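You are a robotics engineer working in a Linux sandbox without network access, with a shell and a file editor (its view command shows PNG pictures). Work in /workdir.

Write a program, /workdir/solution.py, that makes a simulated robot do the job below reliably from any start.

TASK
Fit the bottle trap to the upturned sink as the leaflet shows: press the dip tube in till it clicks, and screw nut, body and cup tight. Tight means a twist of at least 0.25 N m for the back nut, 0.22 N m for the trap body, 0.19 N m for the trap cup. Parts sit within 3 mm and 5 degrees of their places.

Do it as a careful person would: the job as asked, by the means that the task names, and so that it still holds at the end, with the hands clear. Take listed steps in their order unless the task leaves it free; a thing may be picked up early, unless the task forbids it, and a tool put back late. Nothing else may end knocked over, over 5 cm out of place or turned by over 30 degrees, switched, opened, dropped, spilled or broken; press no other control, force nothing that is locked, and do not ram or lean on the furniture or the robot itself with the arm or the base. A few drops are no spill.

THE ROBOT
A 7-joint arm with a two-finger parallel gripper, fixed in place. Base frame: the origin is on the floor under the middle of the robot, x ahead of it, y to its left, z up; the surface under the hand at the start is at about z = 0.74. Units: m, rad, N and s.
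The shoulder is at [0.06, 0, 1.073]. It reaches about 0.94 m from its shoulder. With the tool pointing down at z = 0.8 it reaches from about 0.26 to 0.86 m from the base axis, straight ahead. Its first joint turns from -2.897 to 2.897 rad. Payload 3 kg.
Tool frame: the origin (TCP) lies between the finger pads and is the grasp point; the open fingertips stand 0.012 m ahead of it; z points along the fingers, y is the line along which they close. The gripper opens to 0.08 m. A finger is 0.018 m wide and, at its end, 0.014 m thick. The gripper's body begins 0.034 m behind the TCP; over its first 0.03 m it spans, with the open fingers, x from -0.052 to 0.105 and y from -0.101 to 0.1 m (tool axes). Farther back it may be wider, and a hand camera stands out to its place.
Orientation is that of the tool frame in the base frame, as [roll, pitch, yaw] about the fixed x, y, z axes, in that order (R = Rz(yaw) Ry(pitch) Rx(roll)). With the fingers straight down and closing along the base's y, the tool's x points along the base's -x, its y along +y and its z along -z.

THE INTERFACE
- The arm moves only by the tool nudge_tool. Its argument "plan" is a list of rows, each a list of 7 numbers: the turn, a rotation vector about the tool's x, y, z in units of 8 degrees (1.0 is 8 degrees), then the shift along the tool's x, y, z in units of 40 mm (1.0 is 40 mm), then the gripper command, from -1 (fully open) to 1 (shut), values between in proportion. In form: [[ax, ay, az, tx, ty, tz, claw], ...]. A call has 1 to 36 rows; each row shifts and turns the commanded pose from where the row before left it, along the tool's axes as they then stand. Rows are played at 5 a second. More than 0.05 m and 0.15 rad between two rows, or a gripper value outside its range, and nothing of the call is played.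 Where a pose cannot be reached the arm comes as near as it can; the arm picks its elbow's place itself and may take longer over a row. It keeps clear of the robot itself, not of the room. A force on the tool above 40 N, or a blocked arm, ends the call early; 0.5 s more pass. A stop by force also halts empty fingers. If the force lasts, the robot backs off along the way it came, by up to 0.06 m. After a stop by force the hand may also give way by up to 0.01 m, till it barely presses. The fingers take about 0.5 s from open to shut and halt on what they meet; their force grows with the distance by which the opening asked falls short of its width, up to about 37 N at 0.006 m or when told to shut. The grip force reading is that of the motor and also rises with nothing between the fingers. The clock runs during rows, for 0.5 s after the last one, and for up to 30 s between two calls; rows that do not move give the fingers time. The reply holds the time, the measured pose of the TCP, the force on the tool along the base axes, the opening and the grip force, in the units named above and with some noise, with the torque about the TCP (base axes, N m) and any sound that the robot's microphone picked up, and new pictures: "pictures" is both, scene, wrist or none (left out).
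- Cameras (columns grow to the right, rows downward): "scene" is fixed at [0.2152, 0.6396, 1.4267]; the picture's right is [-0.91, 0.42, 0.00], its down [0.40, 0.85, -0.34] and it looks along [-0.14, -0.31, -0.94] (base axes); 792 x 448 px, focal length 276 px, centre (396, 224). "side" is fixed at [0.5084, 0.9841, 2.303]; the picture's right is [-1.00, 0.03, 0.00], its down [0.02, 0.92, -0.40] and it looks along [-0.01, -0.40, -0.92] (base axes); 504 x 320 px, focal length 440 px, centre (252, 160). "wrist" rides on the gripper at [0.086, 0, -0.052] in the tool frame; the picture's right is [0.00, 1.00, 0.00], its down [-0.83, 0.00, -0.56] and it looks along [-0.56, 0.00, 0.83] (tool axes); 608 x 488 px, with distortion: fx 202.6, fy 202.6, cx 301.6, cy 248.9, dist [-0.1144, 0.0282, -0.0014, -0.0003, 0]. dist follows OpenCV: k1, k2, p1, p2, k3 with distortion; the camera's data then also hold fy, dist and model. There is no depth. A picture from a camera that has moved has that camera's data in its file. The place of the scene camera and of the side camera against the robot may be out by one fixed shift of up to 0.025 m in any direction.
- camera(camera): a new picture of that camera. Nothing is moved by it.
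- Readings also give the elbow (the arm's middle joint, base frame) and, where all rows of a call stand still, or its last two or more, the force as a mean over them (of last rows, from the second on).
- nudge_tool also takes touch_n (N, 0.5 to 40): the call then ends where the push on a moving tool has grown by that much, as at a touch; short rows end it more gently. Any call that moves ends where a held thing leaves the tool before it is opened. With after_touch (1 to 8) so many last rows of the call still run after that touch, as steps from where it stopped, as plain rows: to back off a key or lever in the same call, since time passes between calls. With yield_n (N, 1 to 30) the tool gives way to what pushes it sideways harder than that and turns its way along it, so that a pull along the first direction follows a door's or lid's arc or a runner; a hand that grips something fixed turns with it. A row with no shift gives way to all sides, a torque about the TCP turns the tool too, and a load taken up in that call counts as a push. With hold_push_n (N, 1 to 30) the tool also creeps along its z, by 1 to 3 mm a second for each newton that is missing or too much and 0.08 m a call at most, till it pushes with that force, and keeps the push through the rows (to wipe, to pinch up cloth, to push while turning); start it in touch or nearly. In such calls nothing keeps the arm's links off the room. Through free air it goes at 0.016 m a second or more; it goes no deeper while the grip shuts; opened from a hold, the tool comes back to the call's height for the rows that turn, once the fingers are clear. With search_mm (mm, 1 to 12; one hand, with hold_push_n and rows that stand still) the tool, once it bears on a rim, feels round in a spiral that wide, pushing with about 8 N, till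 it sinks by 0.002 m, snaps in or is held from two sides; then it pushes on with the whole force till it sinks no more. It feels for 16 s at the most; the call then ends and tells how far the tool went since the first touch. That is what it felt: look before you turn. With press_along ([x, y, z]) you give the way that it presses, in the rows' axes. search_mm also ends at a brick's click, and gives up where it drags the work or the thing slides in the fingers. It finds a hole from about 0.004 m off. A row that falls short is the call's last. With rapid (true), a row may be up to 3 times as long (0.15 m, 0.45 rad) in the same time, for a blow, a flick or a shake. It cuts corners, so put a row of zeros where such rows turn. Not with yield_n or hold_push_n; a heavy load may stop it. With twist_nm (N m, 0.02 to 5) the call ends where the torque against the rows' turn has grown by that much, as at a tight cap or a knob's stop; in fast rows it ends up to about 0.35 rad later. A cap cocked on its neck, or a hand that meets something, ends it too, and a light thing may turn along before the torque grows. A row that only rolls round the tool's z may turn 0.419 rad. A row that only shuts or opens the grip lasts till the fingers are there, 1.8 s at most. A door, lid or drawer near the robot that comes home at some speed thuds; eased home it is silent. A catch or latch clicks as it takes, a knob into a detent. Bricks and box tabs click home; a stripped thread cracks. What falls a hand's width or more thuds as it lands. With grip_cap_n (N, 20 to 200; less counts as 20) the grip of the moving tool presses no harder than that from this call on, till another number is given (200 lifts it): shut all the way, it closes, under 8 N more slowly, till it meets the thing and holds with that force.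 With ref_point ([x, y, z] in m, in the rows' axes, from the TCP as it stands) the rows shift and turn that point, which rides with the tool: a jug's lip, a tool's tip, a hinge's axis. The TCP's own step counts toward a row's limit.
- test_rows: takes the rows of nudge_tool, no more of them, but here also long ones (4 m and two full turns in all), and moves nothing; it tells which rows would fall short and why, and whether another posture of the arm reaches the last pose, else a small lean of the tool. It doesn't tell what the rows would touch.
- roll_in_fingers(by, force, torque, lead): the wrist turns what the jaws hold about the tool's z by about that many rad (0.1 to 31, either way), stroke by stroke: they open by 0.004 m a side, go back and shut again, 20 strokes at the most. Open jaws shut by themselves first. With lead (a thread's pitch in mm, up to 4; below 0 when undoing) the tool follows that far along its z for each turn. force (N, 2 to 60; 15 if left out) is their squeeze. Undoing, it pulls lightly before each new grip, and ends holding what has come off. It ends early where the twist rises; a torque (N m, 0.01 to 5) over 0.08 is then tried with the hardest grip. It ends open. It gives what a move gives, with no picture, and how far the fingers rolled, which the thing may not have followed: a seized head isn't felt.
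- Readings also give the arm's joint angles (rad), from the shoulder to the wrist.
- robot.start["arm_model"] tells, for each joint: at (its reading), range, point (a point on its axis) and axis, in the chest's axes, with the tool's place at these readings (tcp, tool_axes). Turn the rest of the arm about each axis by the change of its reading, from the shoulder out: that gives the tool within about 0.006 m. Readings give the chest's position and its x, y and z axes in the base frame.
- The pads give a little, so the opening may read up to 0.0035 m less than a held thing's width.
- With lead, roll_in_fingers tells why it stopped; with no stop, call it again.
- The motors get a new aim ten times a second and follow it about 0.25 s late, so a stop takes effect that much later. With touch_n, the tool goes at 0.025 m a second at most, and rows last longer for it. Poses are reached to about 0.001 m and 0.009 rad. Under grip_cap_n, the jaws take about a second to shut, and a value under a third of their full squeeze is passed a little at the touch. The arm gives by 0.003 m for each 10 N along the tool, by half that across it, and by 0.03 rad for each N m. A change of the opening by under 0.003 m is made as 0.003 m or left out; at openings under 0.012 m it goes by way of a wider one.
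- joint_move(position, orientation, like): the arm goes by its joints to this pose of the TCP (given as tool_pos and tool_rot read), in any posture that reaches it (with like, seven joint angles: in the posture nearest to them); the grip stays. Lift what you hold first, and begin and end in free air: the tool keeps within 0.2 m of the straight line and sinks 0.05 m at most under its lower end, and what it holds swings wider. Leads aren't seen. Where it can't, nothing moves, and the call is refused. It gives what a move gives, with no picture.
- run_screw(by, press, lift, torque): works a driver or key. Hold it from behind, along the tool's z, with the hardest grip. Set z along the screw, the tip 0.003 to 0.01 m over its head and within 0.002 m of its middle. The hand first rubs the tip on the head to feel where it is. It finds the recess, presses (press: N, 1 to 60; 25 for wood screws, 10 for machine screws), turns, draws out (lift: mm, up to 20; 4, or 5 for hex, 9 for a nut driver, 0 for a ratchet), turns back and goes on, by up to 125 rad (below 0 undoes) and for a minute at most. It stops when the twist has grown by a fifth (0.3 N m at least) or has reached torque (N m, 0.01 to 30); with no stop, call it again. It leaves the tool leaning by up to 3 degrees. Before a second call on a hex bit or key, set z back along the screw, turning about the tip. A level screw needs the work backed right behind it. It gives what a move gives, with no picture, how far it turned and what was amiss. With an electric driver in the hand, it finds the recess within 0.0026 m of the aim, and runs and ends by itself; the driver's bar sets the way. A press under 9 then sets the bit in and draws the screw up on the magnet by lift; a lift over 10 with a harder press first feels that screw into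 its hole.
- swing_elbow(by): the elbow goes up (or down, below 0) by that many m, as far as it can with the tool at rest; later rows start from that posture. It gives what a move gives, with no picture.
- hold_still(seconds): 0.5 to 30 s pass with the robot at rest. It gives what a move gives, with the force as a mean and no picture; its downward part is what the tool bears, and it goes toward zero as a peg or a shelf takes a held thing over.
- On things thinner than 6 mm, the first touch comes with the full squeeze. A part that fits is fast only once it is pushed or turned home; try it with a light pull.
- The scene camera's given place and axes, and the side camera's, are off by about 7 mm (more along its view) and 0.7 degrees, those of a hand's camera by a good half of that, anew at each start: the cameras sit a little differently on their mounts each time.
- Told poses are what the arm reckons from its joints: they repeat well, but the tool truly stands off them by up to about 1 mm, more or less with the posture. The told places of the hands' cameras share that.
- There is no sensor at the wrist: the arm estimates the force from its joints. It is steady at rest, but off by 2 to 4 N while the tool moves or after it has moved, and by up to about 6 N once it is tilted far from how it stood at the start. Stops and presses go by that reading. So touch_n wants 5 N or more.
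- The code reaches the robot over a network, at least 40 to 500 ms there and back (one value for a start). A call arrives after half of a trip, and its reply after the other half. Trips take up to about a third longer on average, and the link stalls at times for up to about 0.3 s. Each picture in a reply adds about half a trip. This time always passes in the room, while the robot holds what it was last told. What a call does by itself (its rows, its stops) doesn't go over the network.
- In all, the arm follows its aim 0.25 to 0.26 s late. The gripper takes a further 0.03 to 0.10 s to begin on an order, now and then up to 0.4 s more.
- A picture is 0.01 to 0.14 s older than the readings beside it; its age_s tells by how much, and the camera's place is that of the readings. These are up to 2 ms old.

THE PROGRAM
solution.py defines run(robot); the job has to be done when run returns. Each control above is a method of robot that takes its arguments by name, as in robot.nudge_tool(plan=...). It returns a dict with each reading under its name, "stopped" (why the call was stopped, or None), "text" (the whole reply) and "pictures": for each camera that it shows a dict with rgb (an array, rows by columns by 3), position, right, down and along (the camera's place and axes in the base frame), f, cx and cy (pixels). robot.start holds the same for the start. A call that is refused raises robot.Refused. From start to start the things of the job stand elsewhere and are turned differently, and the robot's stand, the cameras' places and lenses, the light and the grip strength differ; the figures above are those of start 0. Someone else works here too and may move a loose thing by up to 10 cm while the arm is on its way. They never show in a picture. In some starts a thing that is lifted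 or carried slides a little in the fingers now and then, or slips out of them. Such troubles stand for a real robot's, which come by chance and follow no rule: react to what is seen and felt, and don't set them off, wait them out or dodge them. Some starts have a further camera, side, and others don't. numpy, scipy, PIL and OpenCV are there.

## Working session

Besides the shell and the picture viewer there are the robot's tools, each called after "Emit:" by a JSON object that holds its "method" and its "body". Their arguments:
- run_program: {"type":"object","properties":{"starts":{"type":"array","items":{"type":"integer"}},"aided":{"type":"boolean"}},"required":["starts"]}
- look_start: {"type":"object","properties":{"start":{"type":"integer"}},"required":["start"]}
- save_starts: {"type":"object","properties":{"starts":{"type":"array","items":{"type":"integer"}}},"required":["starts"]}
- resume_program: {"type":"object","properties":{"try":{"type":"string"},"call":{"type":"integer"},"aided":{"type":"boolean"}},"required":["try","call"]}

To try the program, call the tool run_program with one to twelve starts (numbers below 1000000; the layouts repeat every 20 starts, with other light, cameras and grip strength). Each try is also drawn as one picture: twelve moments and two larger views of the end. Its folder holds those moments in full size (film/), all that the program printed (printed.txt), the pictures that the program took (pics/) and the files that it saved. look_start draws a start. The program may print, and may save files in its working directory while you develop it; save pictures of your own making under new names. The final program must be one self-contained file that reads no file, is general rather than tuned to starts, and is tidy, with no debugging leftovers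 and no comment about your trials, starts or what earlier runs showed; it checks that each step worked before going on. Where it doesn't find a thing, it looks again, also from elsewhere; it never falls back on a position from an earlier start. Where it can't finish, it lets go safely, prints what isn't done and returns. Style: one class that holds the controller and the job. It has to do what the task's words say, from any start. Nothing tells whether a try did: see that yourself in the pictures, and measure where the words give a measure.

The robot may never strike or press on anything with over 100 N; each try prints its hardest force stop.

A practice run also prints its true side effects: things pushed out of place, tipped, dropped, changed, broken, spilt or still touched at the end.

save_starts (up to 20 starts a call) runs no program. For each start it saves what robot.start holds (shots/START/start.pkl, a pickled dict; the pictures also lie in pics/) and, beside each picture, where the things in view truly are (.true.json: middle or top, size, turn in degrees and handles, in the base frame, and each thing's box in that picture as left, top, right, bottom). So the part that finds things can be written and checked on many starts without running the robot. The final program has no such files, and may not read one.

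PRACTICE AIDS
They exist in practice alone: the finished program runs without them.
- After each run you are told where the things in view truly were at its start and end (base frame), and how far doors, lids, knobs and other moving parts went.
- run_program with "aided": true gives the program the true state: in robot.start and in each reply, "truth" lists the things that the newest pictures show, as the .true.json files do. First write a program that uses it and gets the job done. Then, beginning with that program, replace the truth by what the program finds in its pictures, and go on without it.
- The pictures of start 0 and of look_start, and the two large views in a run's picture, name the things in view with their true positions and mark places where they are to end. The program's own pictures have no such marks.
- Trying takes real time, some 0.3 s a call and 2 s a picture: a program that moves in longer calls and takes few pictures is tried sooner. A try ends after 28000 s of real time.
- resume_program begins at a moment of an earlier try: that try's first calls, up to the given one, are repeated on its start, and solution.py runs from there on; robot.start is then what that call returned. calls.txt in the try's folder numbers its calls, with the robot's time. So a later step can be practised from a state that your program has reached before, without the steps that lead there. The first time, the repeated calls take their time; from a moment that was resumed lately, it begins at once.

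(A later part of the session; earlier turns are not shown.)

```bash
cd /workdir; cat dev/ov.py; grep -v '\] *\. ' runs/034_start13/log.txt | cut -c1-220 | sed -n '151,200p'; awk -F'[][ ]' '($2>=153 && $2<=160) || ($2>=173 && $2<=190)' runs/034_start13/log.txt | grep '\] *\. ' | cut -c1-200; ls runs/034_start13/o*gasket* | head -30
```

```text
import sys,glob,cv2,numpy as np
d=sorted(glob.glob(f'/workdir/runs/{sys.argv[1]}*'))[-1]; pat=sys.argv[2] if len(sys.argv)>2 else 'o*'
fs=sorted(sum((glob.glob(f'{d}/{p}.jpg') for p in pat.split(',')),[])); a=int(sys.argv[3]) if len(sys.argv)>3 else 0; n=int(sys.argv[4]) if len(sys.argv)>4 else 20
print(d,len(fs)); ims=[cv2.imread(f) for f in fs[a:][:n]]; cols=5 if len(ims)>12 else 4 if len(ims)>6 else 3
w=1600//cols if len(ims)>6 else 442; ims=[cv2.resize(i,(w,w*i.shape[0]//i.shape[1]),interpolation=cv2.INTER_AREA) for i in ims]
ims+=[0*ims[0]]*(-len(ims)%cols); cv2.imwrite('/workdir/dev/a.png',np.vstack([np.hstack(ims[i:i+cols]) for i in range(0,len(ims),cols)]))
[185 358s]      < hover = arr  (9s)
[187 362s]      < lower 132.000 = 131.510  (2s)
[190 365s]    < set_on = None  (16s)
[190 365s]    > inspect gasket
[190 365s]      > seen_on_stack gasket
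[194 371s]        < track_sink [view,view] = True sink at [442.  226.9 807. ] tilt 0.0 err [ 1.  -0.1 -0. ] true tilt 0 (0s)
[194 371s]      < seen_on_stack = True gasket at [440.9 226.  875.3] tilt 8.1 err [ 0.9 -0.   0.3] true tilt 8 sink at [442.  226.9 807. ] tilt 0.0 err [ 1.  -0.1 -0. ] true tilt 0 (5s)
[194 371s]    < inspect = False  (5s)
[194 371s]    > fetch gasket
[194 371s]      > seen_on_stack gasket
[198 378s]        < track_sink [view,view] = True sink at [441.8 226.8 807. ] tilt 0.0 err [ 0.8 -0.2 -0. ] true tilt 0 (0s)
[198 378s]      < seen_on_stack = True gasket at [440.7 225.8 875.2] tilt 8.1 err [ 0.7 -0.2  0.2] true tilt 8 sink at [441.8 226.8 807. ] tilt 0.0 err [ 0.8 -0.2 -0. ] true tilt 0 (5s)
[198 378s]      < plan_grasp gasket = plan(cost 1.6 slant 10 h 17 op 56 skew 0)  (1s)
[198 378s]      > pick gasket plan(cost 1.6 slant 10 h 17 op 56 skew 0)
[206 390s]        < check_load view = None gasket at [423.6 213.9 894.1] tilt 15.3 err [-16.4 -12.1  17.1] true tilt 7 load [24.5 -0.1 21.7] axis [-29.5  -1.9 -95.5] (0s)
[206 390s]      < pick = None  (10s)
[206 390s]    < fetch = None  (17s)
[206 390s]    > set_on gasket
[206 390s]      > hover gasket
[210 394s]        < check_load view = RAISED RuntimeError('the gasket is not in the hand') gasket at [438.4 224.1 906.3] tilt 30.0 err [-1.6 -1.9 29.3] true tilt 7 load [32.2 -0.6 21.9] axis [-72.4   8.2 -68.5] (0s)
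[210 394s]      < hover = RAISED RuntimeError('the gasket is not in the hand')  (3s)
[210 394s]    < set_on = RAISED RuntimeError('the gasket is not in the hand')  (3s)
[210 394s]    > let_go
[210 394s]      > put_down
[210 394s]        < plan_rest = RAISED RuntimeError('there is no room to put the gasket down')  (0s)
[210 394s]      < put_down = RAISED RuntimeError('there is no room to put the gasket down')  (0s)
[212 398s]    < let_go = None  (2s)
[212 398s]    > fetch gasket
[212 398s]      > seen_on_stack gasket
[216 405s]        < track_sink [view,view] = True sink at [442.1 226.6 807. ] tilt 0.0 err [ 1.1  0.6 -0. ] true tilt 0 (0s)
[216 405s]      < seen_on_stack = True gasket at [440.4 225.9 877.2] tilt 6.8 err [ 0.4 -0.1  0.2] true tilt 7 sink at [442.1 226.6 807. ] tilt 0.0 err [ 1.1  0.6 -0. ] true tilt 0 (5s)
[216 405s]      < plan_grasp gasket = plan(cost 0.5 slant 0 h 16 op 56 skew 0)  (1s)
[216 405s]      > pick gasket plan(cost 0.5 slant 0 h 16 op 56 skew 0)
[224 416s]        < check_load view = None gasket at [423.9 222.3 893.3] tilt 16.9 err [-16.1  -3.7  18.3] true tilt 7 load [16.6 -0.1 24.4] axis [-17.5  -0.5 -98.5] (0s)
[224 416s]      < pick = None  (9s)
[224 416s]    < fetch = None  (15s)
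[224 416s]    > set_on gasket
[224 416s]      > hover gasket
[228 421s]        < check_load view = RAISED RuntimeError('the gasket is not in the hand') gasket at [434.5 220.4 912.9] tilt 31.5 err [-5.5 -5.6 37.9] true tilt 7 load [28.2 -0.7 18.1] axis [-65.2   9.6 -75.2] (0s)
[228 421s]      < hover = RAISED RuntimeError('the gasket is not in the hand')  (3s)
[228 421s]    < set_on = RAISED RuntimeError('the gasket is not in the hand')  (3s)
[228 421s]    > let_go
[228 421s]      > put_down
[228 421s]        < plan_rest = RAISED RuntimeError('there is no room to put the gasket down')  (0s)
[228 421s]      < put_down = RAISED RuntimeError('there is no room to put the gasket down')  (0s)
[230 424s]    < let_go = None  (2s)
[230 424s]    > fetch gasket
[230 424s]      > seen_on_stack gasket
[234 430s]        < track_sink [view,view] = True sink at [442.1 226.7 807. ] tilt 0.0 err [ 1.1  0.7 -0. ] true tilt 0 (0s)
[234 430s]      < seen_on_stack = True gasket at [440.9 226.  875.1] tilt 6.5 err [ 0.9 -0.   0.1] true tilt 7 sink at [442.1 226.7 807. ] tilt 0.0 err [ 1.1  0.7 -0. ] true tilt 0 (5s)
[153 311s]        . nudge 1  p [157.1 456.9 892.7] e [ 0.1  0.1 -0.1] F [-0.7  1.1  1.2] tz -0.18 op 55.4 j7 -0.68  
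[154 313s]        . joint 0  p [155.1 463.  804.2] e [-0.2  0.1 -0.3] F [0.3 0.4 1.1] tz -0.06 op 55.4 j7 0.13  
[155 314s]        . nudge 1 {'pictures': 'wrist'} p [154.8 463.  804.3] e [-0.5  0.1 -0.2] F [0.  0.7 0.7] tz -0.08 op 55.4 j7 0.13  
[156 317s]        . nudge 11 {'touch_n': 8} p [154.9 463.  772.8] e [-0.3 -0.1  0.3] F [1.  0.9 0.5] tz 0.08 op 55.4 j7 0.14  
[157 318s]        . nudge 5 {'touch_n': 8} p [154.9 463.  768.7] e [-0.4 -0.3  0.2] F [0.2 0.  1.4] tz 0.18 op 55.4 j7 0.14  
[158 319s]        . nudge 1  p [154.9 463.  769.1] e [-0.4 -0.3  0.6] F [-0.1  0.3  1.9] tz 0.15 op 30.1 j7 0.14  
[159 321s]        . nudge 6  p [155.6 462.6 808.6] e [ 0.3 -0.7  0.1] F [-0.3  0.3  1.6] tz -0.20 op 30.1 j7 0.13  
[160 322s]        . nudge 1 {'pictures': 'wrist'} p [155.5 462.7 808.6] e [ 0.2 -0.6  0.1] F [-0.3  0.3  1.7] tz -0.20 op 29.4 j7 0.13  
[173 342s]        . nudge 1  p [153.9 456.6 892.2] e [-0.  -0.   0.3] F [-0.1  0.6  1.1] tz 0.09 op 55.4 j7 -0.08  
[174 343s]        . joint 0  p [156.3 462.1 803.9] e [-0.3 -0.4 -0.5] F [-0.3  0.1  1.1] tz -0.08 op 55.4 j7 -0.25  
[175 344s]        . nudge 1 {'pictures': 'wrist'} p [156.8 462.5 804.2] e [ 0.2  0.  -0.2] F [-0.3  0.3  1.2] tz -0.06 op 55.4 j7 -0.25  
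[176 347s]        . nudge 11 {'touch_n': 8} p [155.9 463.3 772.6] e [-0.3  0.3  0.2] F [-0.2  0.2  0.9] tz 0.06 op 55.4 j7 -0.23  
[177 348s]        . nudge 4 {'touch_n': 8} p [156.  463.3 768.9] e [-0.2  0.2  0.5] F [-0.3  0.4  0.6] tz 0.01 op 55.4 j7 -0.23  
[178 349s]        . nudge 1  p [156.4 463.5 769.9] e [0.2 0.4 1.5] F [-0.4  0.2  3.3] tz -0.03 op 31.0 j7 -0.23  
[179 351s]        . nudge 6  p [156.5 463.3 808.8] e [0.3 0.2 0.4] F [0.2 0.7 0.2] tz -0.19 op 30.1 j7 -0.24  
[180 351s]        . nudge 1 {'pictures': 'wrist'} p [156.4 463.5 808.7] e [0.2 0.4 0.3] F [0.1 0.8 0.2] tz -0.17 op 30.1 j7 -0.24  
[181 353s]        . nudge 3  p [156.4 463.9 869.2] e [0.  0.4 0.5] F [-0.4  0.3  0.3] tz -0.13 op 30.1 j7 -0.28  
[182 355s]        . joint 0  p [439.1 223.9 923.5] e [ 0.2 -0.9  0. ] F [ 0.6  0.1 -0.3] tz -0.05 op 30.1 j7 -0.15  
[183 356s]        . nudge 1 {'pictures': 'wrist'} p [439.  224.5 923.6] e [ 0.1 -0.3  0.1] F [ 0.9  0.2 -0.4] tz -0.06 op 30.1 j7 -0.15  
[184 357s]        . nudge 3  p [438.5 224.9 902.8] e [-0.4  0.1  0.3] F [-0.8  0.3 -0.1] tz 0.00 op 30.1 j7 -0.15  
[185 358s]        . nudge 1 {'pictures': 'wrist'} p [438.5 224.8 902.9] e [-0.4 -0.   0.4] F [-0.8  0.4 -0.1] tz 0.03 op 30.1 j7 -0.15  
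[186 360s]      . nudge 3  p [438.5 224.7 896.6] e [-0.4 -0.4  0.1] F [-0.1  0.9  1. ] tz 0.08 op 30.1 j7 -0.15  
[187 362s]        . nudge 6 {'touch_n': 6} p [438.8 225.2 891. ] e [-0.1  0.1 -0.4] F [-0.7  0.1  0.5] tz 0.02 op 30.1 j7 -0.14  
[188 362s]      . nudge 1  p [438.8 225.2 890.9] e [-0.1  0.1 -1.2] F [-0.7  0.2  0.5] tz 0.04 op 30.1 j7 -0.14  
[189 363s]      . nudge 1  p [438.8 225.2 891.4] e [-0.1  0.1 -0.7] F [-0.5  0.   1. ] tz -0.03 op 48.0 j7 -0.14  
[190 365s]      . nudge 5  p [437.8 224.6 927.5] e [-0.4 -0.2 -0.5] F [-0.5  0.4  0.2] tz -0.14 op 48.0 j7 -0.14  
runs/034_start13/o022_loose_gasket.jpg
runs/034_start13/o023_loose_gasket.jpg
runs/034_start13/o024_load_gasket.jpg
runs/034_start13/o025_load_gasket.jpg
runs/034_start13/o026_loose_gasket.jpg
runs/034_start13/o027_loose_gasket.jpg
runs/034_start13/o028_load_gasket.jpg
runs/034_start13/o029_load_gasket.jpg
runs/034_start13/o030_load_gasket.jpg
runs/034_start13/o031_stack_gasket.jpg
runs/034_start13/o032_stack_gasket.jpg
runs/034_start13/o033_stack_gasket.jpg
runs/034_start13/o034_stack_gasket.jpg
runs/034_start13/o035_load_gasket.jpg
runs/034_start13/o036_load_gasket.jpg
runs/034_start13/o037_stack_gasket.jpg
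runs/034_start13/o038_stack_gasket.jpg
runs/034_start13/o039_load_gasket.jpg
runs/034_start13/o040_load_gasket.jpg
runs/034_start13/o041_stack_gasket.jpg
runs/034_start13/o042_stack_gasket.jpg
runs/034_start13/o043_load_gasket.jpg
runs/034_start13/o044_load_gasket.jpg
runs/034_start13/o045_stack_gasket.jpg
runs/034_start13/o046_stack_gasket.jpg
runs/034_start13/o047_load_gasket.jpg
runs/034_start13/o048_load_gasket.jpg
runs/034_start13/o049_stack_gasket.jpg
runs/034_start13/o050_stack_gasket.jpg
runs/034_start13/o051_load_gasket.jpg
```

```bash
cd /workdir; wc -l src/*.py; cat src/10_head.py src/20_init.py src/30_pictures.py
```

```text
  281 src/10_head.py
   37 src/20_init.py
  159 src/30_pictures.py
  148 src/40_finding.py
  182 src/50_arm.py
  167 src/60_looking.py
  249 src/70_handling.py
  276 src/80_job.py
    4 src/90_run.py
 1503 total
"""Fits the bottle trap to the upturned sink, guided by the wrist camera and by touch."""
from functools import lru_cache
from types import SimpleNamespace

import cv2
import numpy as np
from scipy import ndimage
from scipy.spatial.transform import Rotation

MM = 0.001
DEG = np.pi / 180
X, Y, Z = np.eye(3)
TABLE = 0.74
BOARD = 0.752

# Turned parts: closed (radius, height) outlines in mm, the way up in which they are fitted.
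OUTLINES = {
    'sink': [(0, 0), (130, 0), (130, 2.6), (115.9, 3), (107.8, 47), (103.7, 59.1), (97.8, 67), (90, 74.5), (75, 80), (45, 84),
             (37, 88), (21, 88), (21, 132.8), (19.8, 134), (16.1, 134), (16.1, 90), (0, 90)],
    'seal': [(23.2, 0), (27.6, 0), (29, 1.5), (29, 3.5), (27.6, 5), (23.2, 5), (21.8, 3.5), (21.8, 1.5)],
    'washer': [(21.7, 0), (28, 0), (28, 3.5), (21.7, 3.5)],
    'nut': [(21.2, 0), (28, 0), (28, 2), (24, 2), (24, 14), (21.2, 14)],
    'gasket': [(11.5, 0), (15.5, 0), (16, 7.5), (20, 7.5), (20, 11), (11.5, 11)],
    'body': [(21.5, 0), (26.8, 0), (27.5, 1), (27.5, 20), (26.8, 21), (22.5, 21), (22.5, 26), (26.2, 32), (26.2, 79),
             (28.3, 79), (28.3, 82.5), (22.8, 82.5), (22.8, 95), (21.9, 96), (18.7, 96), (18.7, 45), (13.7, 45),
             (13.7, 26), (10, 26), (10, 17), (21.5, 17)],
    'tube': [(10.5, 0), (11.5, 0), (13, 1.5), (13, 98), (10.5, 98)],
    'cup': [(23, 0), (29, 0), (29, 19), (27.1, 19), (27.1, 45), (25.5, 49.5), (23, 52), (19, 53), (0, 53), (0, 50),
            (23, 50)],
}
HEXAGON = [(19, 2), (25.5, 2), (25.5, 14), (19, 14)]
OUTLET = [(13, 20), (16, 20), (16, 39), (20.5, 39), (20.5, 55), (16, 55), (16, 45), (13, 45)]
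OUTLET_HEIGHT = 56 * MM
PARTS = ('seal', 'washer', 'nut', 'gasket', 'body', 'tube', 'cup')
BOARDS = ('ring board', 'peg board')

# How far a fit may shift and turn a thing that stands on a level.
SLIDING = (0.01, 0.01, 1e-5, 1e-5, 1e-5, 1e-5)
SWIVELLING = (0.01, 0.01, 1e-5, 1e-5, 1e-5, 0.1)

# The agreement with the pictures from which a thing counts as seen.
SURE = {'sink': 0.45, 'seal': 0.5, 'washer': 0.5, 'nut': 0.45, 'gasket': 0.5, 'body': 0.3, 'tube': 0.28, 'cup': 0.35}

# Lightness, red and blue tint of each thing (log units), how much these vary, and the radius (mm) of its patch.
LOOKS = {
    'sink': ((-1.6, 0, 0), (0.5, 0.2, 0.2), 12),
    'seal': ((-0.9, 0, 0), (0.3, 0.1, 0.1), 24),
    'washer': ((-0.35, -0.24, 0.35), (0.4, 0.15, 0.18), 24),
    'nut': ((-0.3, 0.17, -0.5), (0.6, 0.12, 0.13), 24),
    'gasket': ((-0.5, 0.75, -0.07), (0.4, 0.25, 0.15), 16),
    'body': ((0.35, -0.01, -0.02), (0.2, 0.07, 0.07), 26),
    'tube': ((-0.2, -0.04, 0.04), (0.18, 0.05, 0.045), 13),
    'cup': ((0.35, -0.01, -0.02), (0.2, 0.07, 0.07), 22),
}

# Width at the grip, opening asked to hold it, and how low on the part the fingers may reach (mm, best first).
GRIPS = {
    'seal': (8.5, 0, (-2.5, 0.8)),
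    'washer': (56, 50, (-3.5, -1.5, 0.8)),
    'nut': (51, 0, (5.5,)),
    'gasket': (40, 30, (4,)),
    'body': (45.6, 0, (85.5,)),
    'tube': (26, 0, (75,)),
    'cup': (54.2, 0, (23,)),
}

# Height of each part's bottom over the table (mm): where it meets a rim, where it has found its way, and at home.
HEIGHTS = {
    'seal': (134, 134, 88),
    'washer': (134, 98, 93),
    'nut': (134, 106, 97),
    'gasket': (134, 132.5, 127),
    'body': (138, 130, 121),
    'tube': (217, 149, 147),
    'cup': (217, 212.5, 202.5),
}
SEAL_WALL = 24.5 * MM
LAID_ON = ('seal', 'gasket')
THREADED = ('nut', 'body', 'cup')
STROKE = 4 * np.pi / 3
APPROACH = 36 * MM
STILL = (np.zeros(3), np.zeros(3))

# Height and width (mm) at which a lying part may be taken square to its axis.
ACROSS = {'body': ((92.7, 45.6), (10.5, 55)), 'tube': [(height, 26) for height in (49, 36, 62, 23, 75, 10, 88)]}

# Slants (degrees from the part's axis) of the grasps by which a part is fitted, and of those that stand it up.
FITTING_SLANTS = {'body': (0,), 'cup': (0,), 'tube': (-63, -68, -58, -73, -53, -48)}
RING_SLANTS = (0, 10, -10, 20, -20, 30, -30)
SKEWS = (0, 20, -20, 35, -35, 50, -50)
RIGHTING_SLANTS = (58, -58, 52, -52, 64, -64, 46, -46, 40, -40, 30, -30, 20, -20, 10, -10)


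def unit(v):
    return v / np.maximum(np.linalg.norm(v, axis=-1, keepdims=True), 1e-12)


def turn(vector):
    return Rotation.from_rotvec(vector).as_matrix()


def turn_of(R):
    return Rotation.from_matrix(R).as_rotvec()


def axes(z, x):
    """The rotation with the given z axis and its x axis as near as may be to x."""
    z = unit(np.asarray(z, float))
    x = unit(x - z * (z @ x))
    return np.column_stack([x, np.cross(z, x), z])


def pose(p=(0, 0, 0), R=np.eye(3)):
    T = np.eye(4)
    T[:3, :3], T[:3, 3] = R, p
    return T


def shifted(T, by):
    return pose(T[:3, 3] + by, T[:3, :3])


def place(T, points):
    return points @ T[:3, :3].T + T[:3, 3]


def local(T, points):
    return (points - T[:3, 3]) @ T[:3, :3]


def heading(angle):
    return np.array([np.cos(angle), np.sin(angle), 0.0])


def bearing(v):
    return np.arctan2(v[1], v[0])


def tilt_of(T):
    return np.arccos(np.clip(T[2, 2], -1, 1))


def level_grid(half, step):
    line = np.arange(-half, half + step / 2, step)
    return np.stack(np.broadcast_arrays(line, line[:, None], 0), -1).reshape(-1, 3)


def sample(image, uv):
    """Interpolated values of an image at an array of (column, row) places."""
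    flat = uv.reshape(-1, 2).astype(np.float32)
    rows = np.resize(flat, (-(-len(flat) // 1000), 1000, 2))
    values = cv2.remap(image, rows, None, cv2.INTER_LINEAR)
    return values.reshape((-1,) + image.shape[2:])[:len(flat)].reshape(uv.shape[:-1] + image.shape[2:])


def lathe(outline, facets=48, frame=np.eye(4)):
    """A solid turned from an outline: its edges (point, tangent, two normals), skin points and distance function."""
    corners = np.array(outline, float) * MM
    sides = np.roll(corners, -1, 0) - corners
    normals = unit(sides[:, ::-1] * [1, -1])
    pitch = 2 * np.pi / facets
    cell = 0.25 * MM if corners.max() < 0.11 else 0.5 * MM
    pad = 10 * MM
    low, high = np.array([-pad, corners[:, 1].min() - pad]), corners.max(0) + pad
    inside = np.zeros(np.ceil((high - low) / cell).astype(int)[::-1] + 1, np.uint8)
    for mirror in (1, -1):
        cv2.fillPoly(inside, [np.round((corners * [mirror, 1] - low) / cell).astype(np.int32)], 1)
    table = (ndimage.distance_transform_edt(1 - inside) - ndimage.distance_transform_edt(inside) + inside) * cell

    def spin(rz, angle):
        return np.stack(np.broadcast_arrays(rz[0] * np.cos(angle), rz[0] * np.sin(angle), rz[1]), -1)

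    def distance(points):
        p = local(frame, points)
        r = np.hypot(p[..., 0], p[..., 1])
        if facets < 12:
            r = r * np.cos((np.arctan2(p[..., 1], p[..., 0]) + pitch / 2) % pitch - pitch / 2)
        rc, zc = np.minimum(r, high[0]), np.clip(p[..., 2], low[1], high[1])
        beyond = np.hypot(r - rc, p[..., 2] - zc)
        near = table[((zc - low[1]) / cell + 0.5).astype(int), ((rc - low[0]) / cell + 0.5).astype(int)]
        return np.where(beyond > 0, np.hypot(r - rc + pad * (r > rc), np.abs(p[..., 2] - zc) + pad * (p[..., 2] != zc)),
                        near).clip(near)

    edges, skin = [], []
    seams = (np.arange(facets) + 0.5) * pitch
    for corner, side, normal, before in zip(corners, sides, normals, np.roll(normals, 1, 0)):
        if corner[0] > 0:
            around = (np.arange(48) + 0.5) * np.pi / 24 if corner[0] < 0.1 else np.arange(144) * np.pi / 72
            facing = np.round(around / pitch) * pitch if facets < 12 else around
            edges.append(np.stack([spin((corner[0] / np.cos(around - facing), corner[1]), around),
                                   spin((1, 0), facing + np.pi / 2), spin(before, facing), spin(normal, facing)], 1))
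        count = int(np.ceil(np.linalg.norm(side) / (3.5 * MM)))
        for k in range(count):
            r, z = corner + side * (k + 0.5) / count
            if r > 0:
                points = spin((r / np.cos(pitch / 2), z), seams)
                skin.append(points)
                if abs(side[1]) > 1.9 * MM:
                    edges.append(np.stack([points, spin(unit(side), seams), spin(normal, seams - pitch / 2),
                                           spin(normal, seams + pitch / 2)], 1))
    edges = np.concatenate(edges) @ frame[:3, :3].T
    edges[:, 0] += frame[:3, 3]
    return SimpleNamespace(edges=edges, skin=place(frame, np.concatenate(skin)), distance=distance)


def block(low, high, frame=np.eye(4), spacing=8 * MM):
    """A box between two corners given in mm, described like a turned solid."""
    low, high = np.array(low) * MM, np.array(high) * MM
    centre, half = (low + high) / 2, (high - low) / 2

    def distance(points):
        q = np.abs(local(frame, points) - centre) - half
        return np.linalg.norm(np.maximum(q, 0), axis=-1) + np.minimum(q.max(-1), 0)

    edges = []
    for i in range(3):
        t, u, v = np.roll(np.eye(3), -i, 0)
        count = int(np.ceil(2 * half[i] / spacing))
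        edges += [[centre + half * (t * ((2 * k + 1) / count - 1) + a * u + b * v), t, a * u, b * v]
                  for a in (-1, 1) for b in (-1, 1) for k in range(count)]
    edges = np.array(edges) @ frame[:3, :3].T
    edges[:, 0] += frame[:3, 3]
    grid = np.stack(np.meshgrid(*[np.linspace(-1, 1, int(np.ceil(2 * h / spacing)) + 1) for h in half]), -1)
    skin = centre + half * grid[np.abs(grid).max(-1) == 1]
    return SimpleNamespace(edges=edges, skin=place(frame, skin), distance=distance)


def union(*solids):
    """Several solids as one shape, with the ball that holds it."""
    def distance(points):
        return np.min([solid.distance(points) for solid in solids], 0)

    edges = np.concatenate([solid.edges for solid in solids])
    skin = np.concatenate([solid.skin for solid in solids])
    centre = (skin.min(0) + skin.max(0)) / 2
    return SimpleNamespace(edges=edges[distance(edges[:, 0]) > -0.6 * MM], skin=skin[distance(skin) > -0.6 * MM],
                           distance=distance, centre=centre, radius=np.linalg.norm(skin - centre, axis=1).max())


def squashed(shape, across):
    """A rubber part as the fingers make it: narrower along y, and a little longer along x."""
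    scale = np.array([1 + 0.15 * (1 - across), across, 1])
    edges = np.concatenate([shape.edges[:, :1] * scale, unit(shape.edges[:, 1:2] * scale),
                            unit(shape.edges[:, 2:] / scale)], 1)
    return SimpleNamespace(edges=edges, skin=shape.skin * scale, distance=lambda p: shape.distance(p / scale),
                           centre=shape.centre, radius=shape.radius * scale[0])


def build_shapes():
    solids = {name: [lathe(outline)] for name, outline in OUTLINES.items()}
    solids['nut'].append(lathe(HEXAGON, facets=6))
    solids['body'].append(lathe(OUTLET, frame=pose(OUTLET_HEIGHT * Z, axes(X, Y))))
    board = block((-130, -145, 0), (130, 145, 12))
    solids['ring board'] = [board] + [block((x - 4, -20, 12), (x + 4, 50, 20)) for x in (-73, -37, 37, 73)]
    solids['peg board'] = [board, lathe([(0, 12), (9, 12), (9, 42), (0, 42)], frame=pose((-0.07, 0.11, 0)))]
    card = block((-210, 0, 0), (210, 2, 305), pose(-96 * MM * Y, turn(-30 * DEG * X)), 15 * MM)
    prop = block((-205, 40, 0), (205, 97, 180), spacing=20 * MM)
    prop.edges = prop.edges[:0]
    solids['leaflet'] = [card, prop]
    return {name: union(*parts) for name, parts in solids.items()}


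@lru_cache(maxsize=64)
def hand_skin(opening):
    """Points on the hand in the tool frame, and the room that each needs."""
    outline = np.array([(12, -18), (0, -10), (0, 12), (14, 12), (14, -2), (25, -18), (25, -34)])
    side = np.concatenate([np.linspace(a, b, int(np.linalg.norm(b - a) / 4) + 1, endpoint=False)
                           for a, b in zip(outline, outline[1:])]) * MM
    fingers = np.array([(x * MM, way * (opening / 2 + y), z)
                        for way in (-1, 1) for x in (-9, -4.5, 0, 4.5, 9) for y, z in side])
    return np.concatenate([fingers, PALM]), np.r_[np.zeros(len(fingers)), np.full(len(PALM), 3 * MM)]


PROBES = [radius * MM * heading(2 * np.pi * k / count)
          for radius, count in ((0, 1), (0.9, 6), (1.8, 10), (2.7, 12)) for k in range(count)]
TUBE_FLIP = pose(98 * MM * Z, turn(np.pi * Y))
PALM = np.concatenate([block(low, high, spacing=14 * MM).skin for low, high in (
    ((-23, -102, -54), (23, 102, -34)), ((-33, -104, -125), (33, 104, -54)), ((-53, -25, -100), (-33, 25, -44)),
    ((64, -23, -85), (106, 23, -34)), ((33, -12, -110), (64, 12, -60)))])



class TrapFitter:
    """The controller (pictures, arm and hand) and the job."""

    def __init__(self, robot):
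        self.robot = robot
        self.reading = robot.start
        self.sounds = ''
        self.aim = self.tool
        self.opening = self.reading['opening']
        self.shapes = build_shapes()
        self.things = {}
        self.stacked = []
        self.done = []
        self.held = None
        self.load = None
        self.overview = []
        self.chamfers = [None, None]

        camera = robot.start['pictures']['wrist']
        eye = pose(camera['position'], axes(camera['along'], np.array(camera['right'])))
        self.told_mount = np.linalg.inv(self.tool) @ eye
        self.mount = self.told_mount.copy()

        arm, chest = robot.start['arm_model'], np.array(robot.start['chest position'])
        self.joint_zero = np.array(arm['at'])
        self.joint_low, self.joint_high = np.array(arm['range']).T
        self.joint_points, self.joint_axes = arm['point'] + chest, unit(np.array(arm['axis']))
        self.tool_zero = pose(arm['tcp'] + chest, Rotation.from_matrix(np.array(arm['tool_axes']).T).as_matrix())

    @property
    def tool(self):
        return pose(self.reading['tool_pos'], Rotation.from_euler('xyz', self.reading['tool_rot']).as_matrix())

    @property
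    def joints(self):
        return np.array(self.reading['joint angles'])
    # ------------------------------------------------------------------ pictures

    def develop(self, picture):
        """A wrist picture as lightness and two tints (the grey palm being neutral), with the run of its edges."""
        level = picture['rgb'].astype(np.float32) + 12
        split = np.array([[1 / 3, 1, 0], [1 / 3, -1, -1], [1 / 3, 0, 1]], np.float32)
        tint, plain = np.log(level) @ split, level @ split
        smooth = np.dstack([cv2.GaussianBlur(plain[..., 0], (0, 0), 0.6), 1.5 * cv2.GaussianBlur(plain[..., 1:], (0, 0), 1.0)])
        around = cv2.GaussianBlur(plain[..., 0], (0, 0), 10)[..., None]
        du, dv = (cv2.Scharr(smooth, -1, i, 1 - i) / 32 / around for i in (1, 0))
        power = (du * du + dv * dv).sum(-1)
        floor = max(6 * float(np.median(power)), 1e-4)
        grain = np.dstack([(du * du - dv * dv).sum(-1), 2 * (du * dv).sum(-1)]) / (power + floor)[..., None]
        palm = np.median(tint[-40:, 150:-150].reshape(-1, 3), 0)
        tint -= [np.median(tint[:-130, :, 0]), palm[1], palm[2]]
        return SimpleNamespace(tool=self.tool, opening=self.reading['opening'],
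                               tint=cv2.GaussianBlur(tint, (0, 0), 0.9), warmth=level[..., 0] - level[..., 2],
                               slopes=np.dstack([du, dv]), floor=np.sqrt(floor),
                               grain=grain, haze=cv2.GaussianBlur(grain, (0, 0), 1.5),
                               lens={key: picture[key] for key in ('f', 'fy', 'cx', 'cy', 'dist')})

    def project(self, view, points):
        p = local(view.tool @ self.mount, points)
        depth = np.maximum(p[..., 2], 1e-3)
        x, y = np.clip(p[..., 0] / depth, -9, 9), np.clip(p[..., 1] / depth, -9, 9)
        k1, k2, p1, p2, k3 = view.lens['dist']
        r2 = x * x + y * y
        gain = 1 + r2 * (k1 + r2 * (k2 + r2 * k3))
        return np.stack([view.lens['cx'] + view.lens['f'] * (x * gain + 2 * p1 * x * y + p2 * (r2 + 2 * x * x)),
                         view.lens['cy'] + view.lens['fy'] * (y * gain + p1 * (r2 + 2 * y * y) + 2 * p2 * x * y)], -1)

    def in_sight(self, view, points):
        """Which points lie within the picture and are not behind the palm or a finger."""
        uv = self.project(view, points)
        seen = (uv > 6).all(-1) & (uv < np.array(view.tint.shape[1::-1]) - 7).all(-1)
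        p, eye = local(view.tool, points), self.mount[:3, 3]
        for x in (11 * MM, 0, -11 * MM):
            share = (eye[0] - x) / np.maximum(eye[0] - p[..., 0], 1e-6)
            hit = eye + (p - eye) * share[..., None]
            out, z = np.abs(hit[..., 1]) - view.opening / 2, hit[..., 2]
            finger = (z < 14 * MM) & (out > -1.5 * MM) & (out < np.interp(z, (-0.018, 0), (0.028, 0.016)))
            seen &= ~((share < 1) & (finger | (z < -26 * MM)))
        return seen

    def gap(self, points, names, within=np.inf, floor=TABLE):
        """The distance of points from the table and from the named things, exact up to `within`."""
        gap = points[..., 2] - floor
        for name in names:
            shape, p = self.shapes[name], local(self.things[name], points)
            near = np.linalg.norm(p - shape.centre, axis=-1) < shape.radius + within
            if near.any():
                gap[near] = np.minimum(gap[near], shape.distance(p[near]))
        return gap

    def others(self, *names):
        return [name for name in self.things if name not in names]

    def unhidden(self, view, points, hiders, margin=0):
        """Which points are not behind the named things, nor within a margin of them."""
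        if not hiders:
            return np.ones(len(points), bool)
        sight = unit((view.tool @ self.mount)[:3, 3] - points)
        rays = points[:, None] + sight[:, None] * np.arange(2, 100, 3)[:, None] * MM
        return self.gap(rays, hiders, margin, -1).min(1) > margin

    def contour(self, view, name, T, hiders=()):
        """The visible outline and creases of a thing at pose T.

        Returns points, tangents, whether each is outline, and how many there would be with nothing in the way.
        """
        shape, eye = self.shapes[name], (view.tool @ self.mount)[:3, 3]
        edges = shape.edges
        sight = unit(local(T, eye) - edges[:, 0])
        first, second = (edges[:, 2] * sight).sum(1), (edges[:, 3] * sight).sum(1)
        outline = first * second < 0
        keep = outline | ((first > 0) & (second > 0) & ((edges[:, 2] * edges[:, 3]).sum(1) < 0.6))
        edges, sight, outline = edges[keep], sight[keep], outline[keep]
        reach = np.linspace(0.05, 1, 28) ** 1.7 * min(2 * shape.radius, 0.12)
        rays = (edges[:, 0] + 0.3 * MM * (edges[:, 2] + edges[:, 3]))[:, None] + sight[:, None] * reach[:, None]
        points = place(T, edges[:, 0])
        clear = shape.distance(rays).min(1) > -0.1 * MM
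        margin = 3 * MM * (name == 'sink' or name in self.done)
        keep = clear & self.in_sight(view, points) & self.unhidden(view, points, hiders, margin)
        return points[keep], edges[keep, 1] @ T[:3, :3].T, outline[keep], clear.sum()

    def trace(self, view, points, tangents):
        """Where contour points fall in a picture, and the contour's normals there."""
        uv = self.project(view, points)
        along = unit(self.project(view, points + 0.1 * MM * tangents) - uv)
        return uv, along[..., ::-1] * [1, -1]

    def agreement(self, grain, uv, normals):
        """From -1 to 1 for each contour point: how well an edge of the picture runs along it."""
        value = sample(grain, uv)
        return (value[..., 0] * (normals[..., 0] ** 2 - normals[..., 1] ** 2)
                + value[..., 1] * 2 * normals[..., 0] * normals[..., 1])

    def score(self, name, T, views, hiders=(), showing=0.75):
        """The mean agreement of a thing's contour with the pictures, less where under a given share of it shows."""
        total = seen = whole = 0
        for view in views:
            points, tangents, _, count = self.contour(view, name, T, hiders)
            seen, whole = seen + len(points), whole + count
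            if len(points):
                total += self.agreement(view.grain, *self.trace(view, points, tangents)).sum()
        return total / max(seen, showing * whole, 30)

    def edge_offsets(self, view, points, tangents, spread):
        """Seeks the picture's edge across each contour point.

        Returns the way (px per m) in which the point moves across its contour, the edge's offset (px) and a weight.
        """
        uv, normals = self.trace(view, points, tangents)
        across = unit(np.cross(points - (view.tool @ self.mount)[:3, 3], tangents))
        gain = ((self.project(view, points + 0.1 * MM * across) - uv) * normals).sum(1) / (0.1 * MM)
        steps = np.arange(-np.ceil(4 * spread) - 1, np.ceil(4 * spread) + 2) / 2
        line = uv[:, None] + normals[:, None] * steps[:, None]
        du, dv = sample(view.slopes[..., :3], line), sample(view.slopes[..., 3:], line)
        nu, nv = normals[:, 0, None, None], normals[:, 1, None, None]
        slope = np.linalg.norm(du * nu + dv * nv, axis=-1)
        clean = np.maximum(slope ** 2 - ((du * nv - dv * nu) ** 2).sum(-1), 0)
        left, mid, right = slope[:, :-2], slope[:, 1:-1], slope[:, 2:]
        strength = clean[:, 1:-1] / (mid ** 2 + 2 * view.floor ** 2) * ((mid >= left) & (mid > right))
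        rows, best = np.arange(len(uv)), np.argmax(strength * np.sqrt(mid) * np.exp(-0.5 * (steps[1:-1] / spread) ** 2), 1)
        left, mid, right = left[rows, best], mid[rows, best], right[rows, best]
        offset = steps[1:-1][best] + np.clip(0.25 * (right - left) / (2 * mid - left - right + 1e-9), -0.25, 0.25)
        return across * gain[:, None], offset, strength[rows, best]

    def fit(self, name, T, views, leeway, hiders=(), spreads=(4, 3, 2, 1.5, 1, 1), calibrate=False):
        """Draws a thing's pose onto the pictures' edges. leeway: how far it may shift and turn along x, y, z."""
        start, centre = T, self.shapes[name].centre
        prior = 1 / np.r_[leeway, [5 * MM] * 3, [0.4 * DEG] * 3][:12 if calibrate else 6]
        for spread in spreads:
            pivot, rows, offsets, weights = place(T, centre), [], [], []
            for view in views:
                points, tangents, outline, _ = self.contour(view, name, T, hiders)
                if len(points):
                    way, offset, weight = self.edge_offsets(view, points, tangents, spread)
                    eye = view.tool @ self.mount
                    rows.append(np.hstack([way, np.cross(points - pivot, way), -way @ eye[:3, :3],
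                                           -np.cross(points - eye[:3, 3], way) @ eye[:3, :3]])[:, :len(prior)])
                    offsets.append(offset)
                    weights.append(weight * np.where(outline, 1, 0.6))
            if not rows:
                break
            rows, offsets, weights = np.concatenate(rows), np.concatenate(offsets), np.concatenate(weights)
            drift = np.linalg.inv(self.told_mount) @ self.mount
            moved = np.r_[pivot - place(start, centre), turn_of(T[:3, :3] @ start[:3, :3].T),
                          drift[:3, 3], turn_of(drift[:3, :3])][:len(prior)]
            step = np.zeros(len(prior))
            for scale in (1.5, 1, 0.7, 0.5, 0.5):
                w = weights / (1 + ((offsets - rows @ step) / (scale * spread)) ** 2) ** 2
                step = np.linalg.solve((rows.T * w) @ rows + np.diag(prior ** 2), (rows.T * w) @ offsets - prior ** 2 * moved)
            R = turn(step[3:6]) @ T[:3, :3]
            T = pose(pivot + step[:3] - R @ centre, R)
            if calibrate:
                self.mount = self.mount @ pose(step[6:9], turn(step[9:]))
        return T
```

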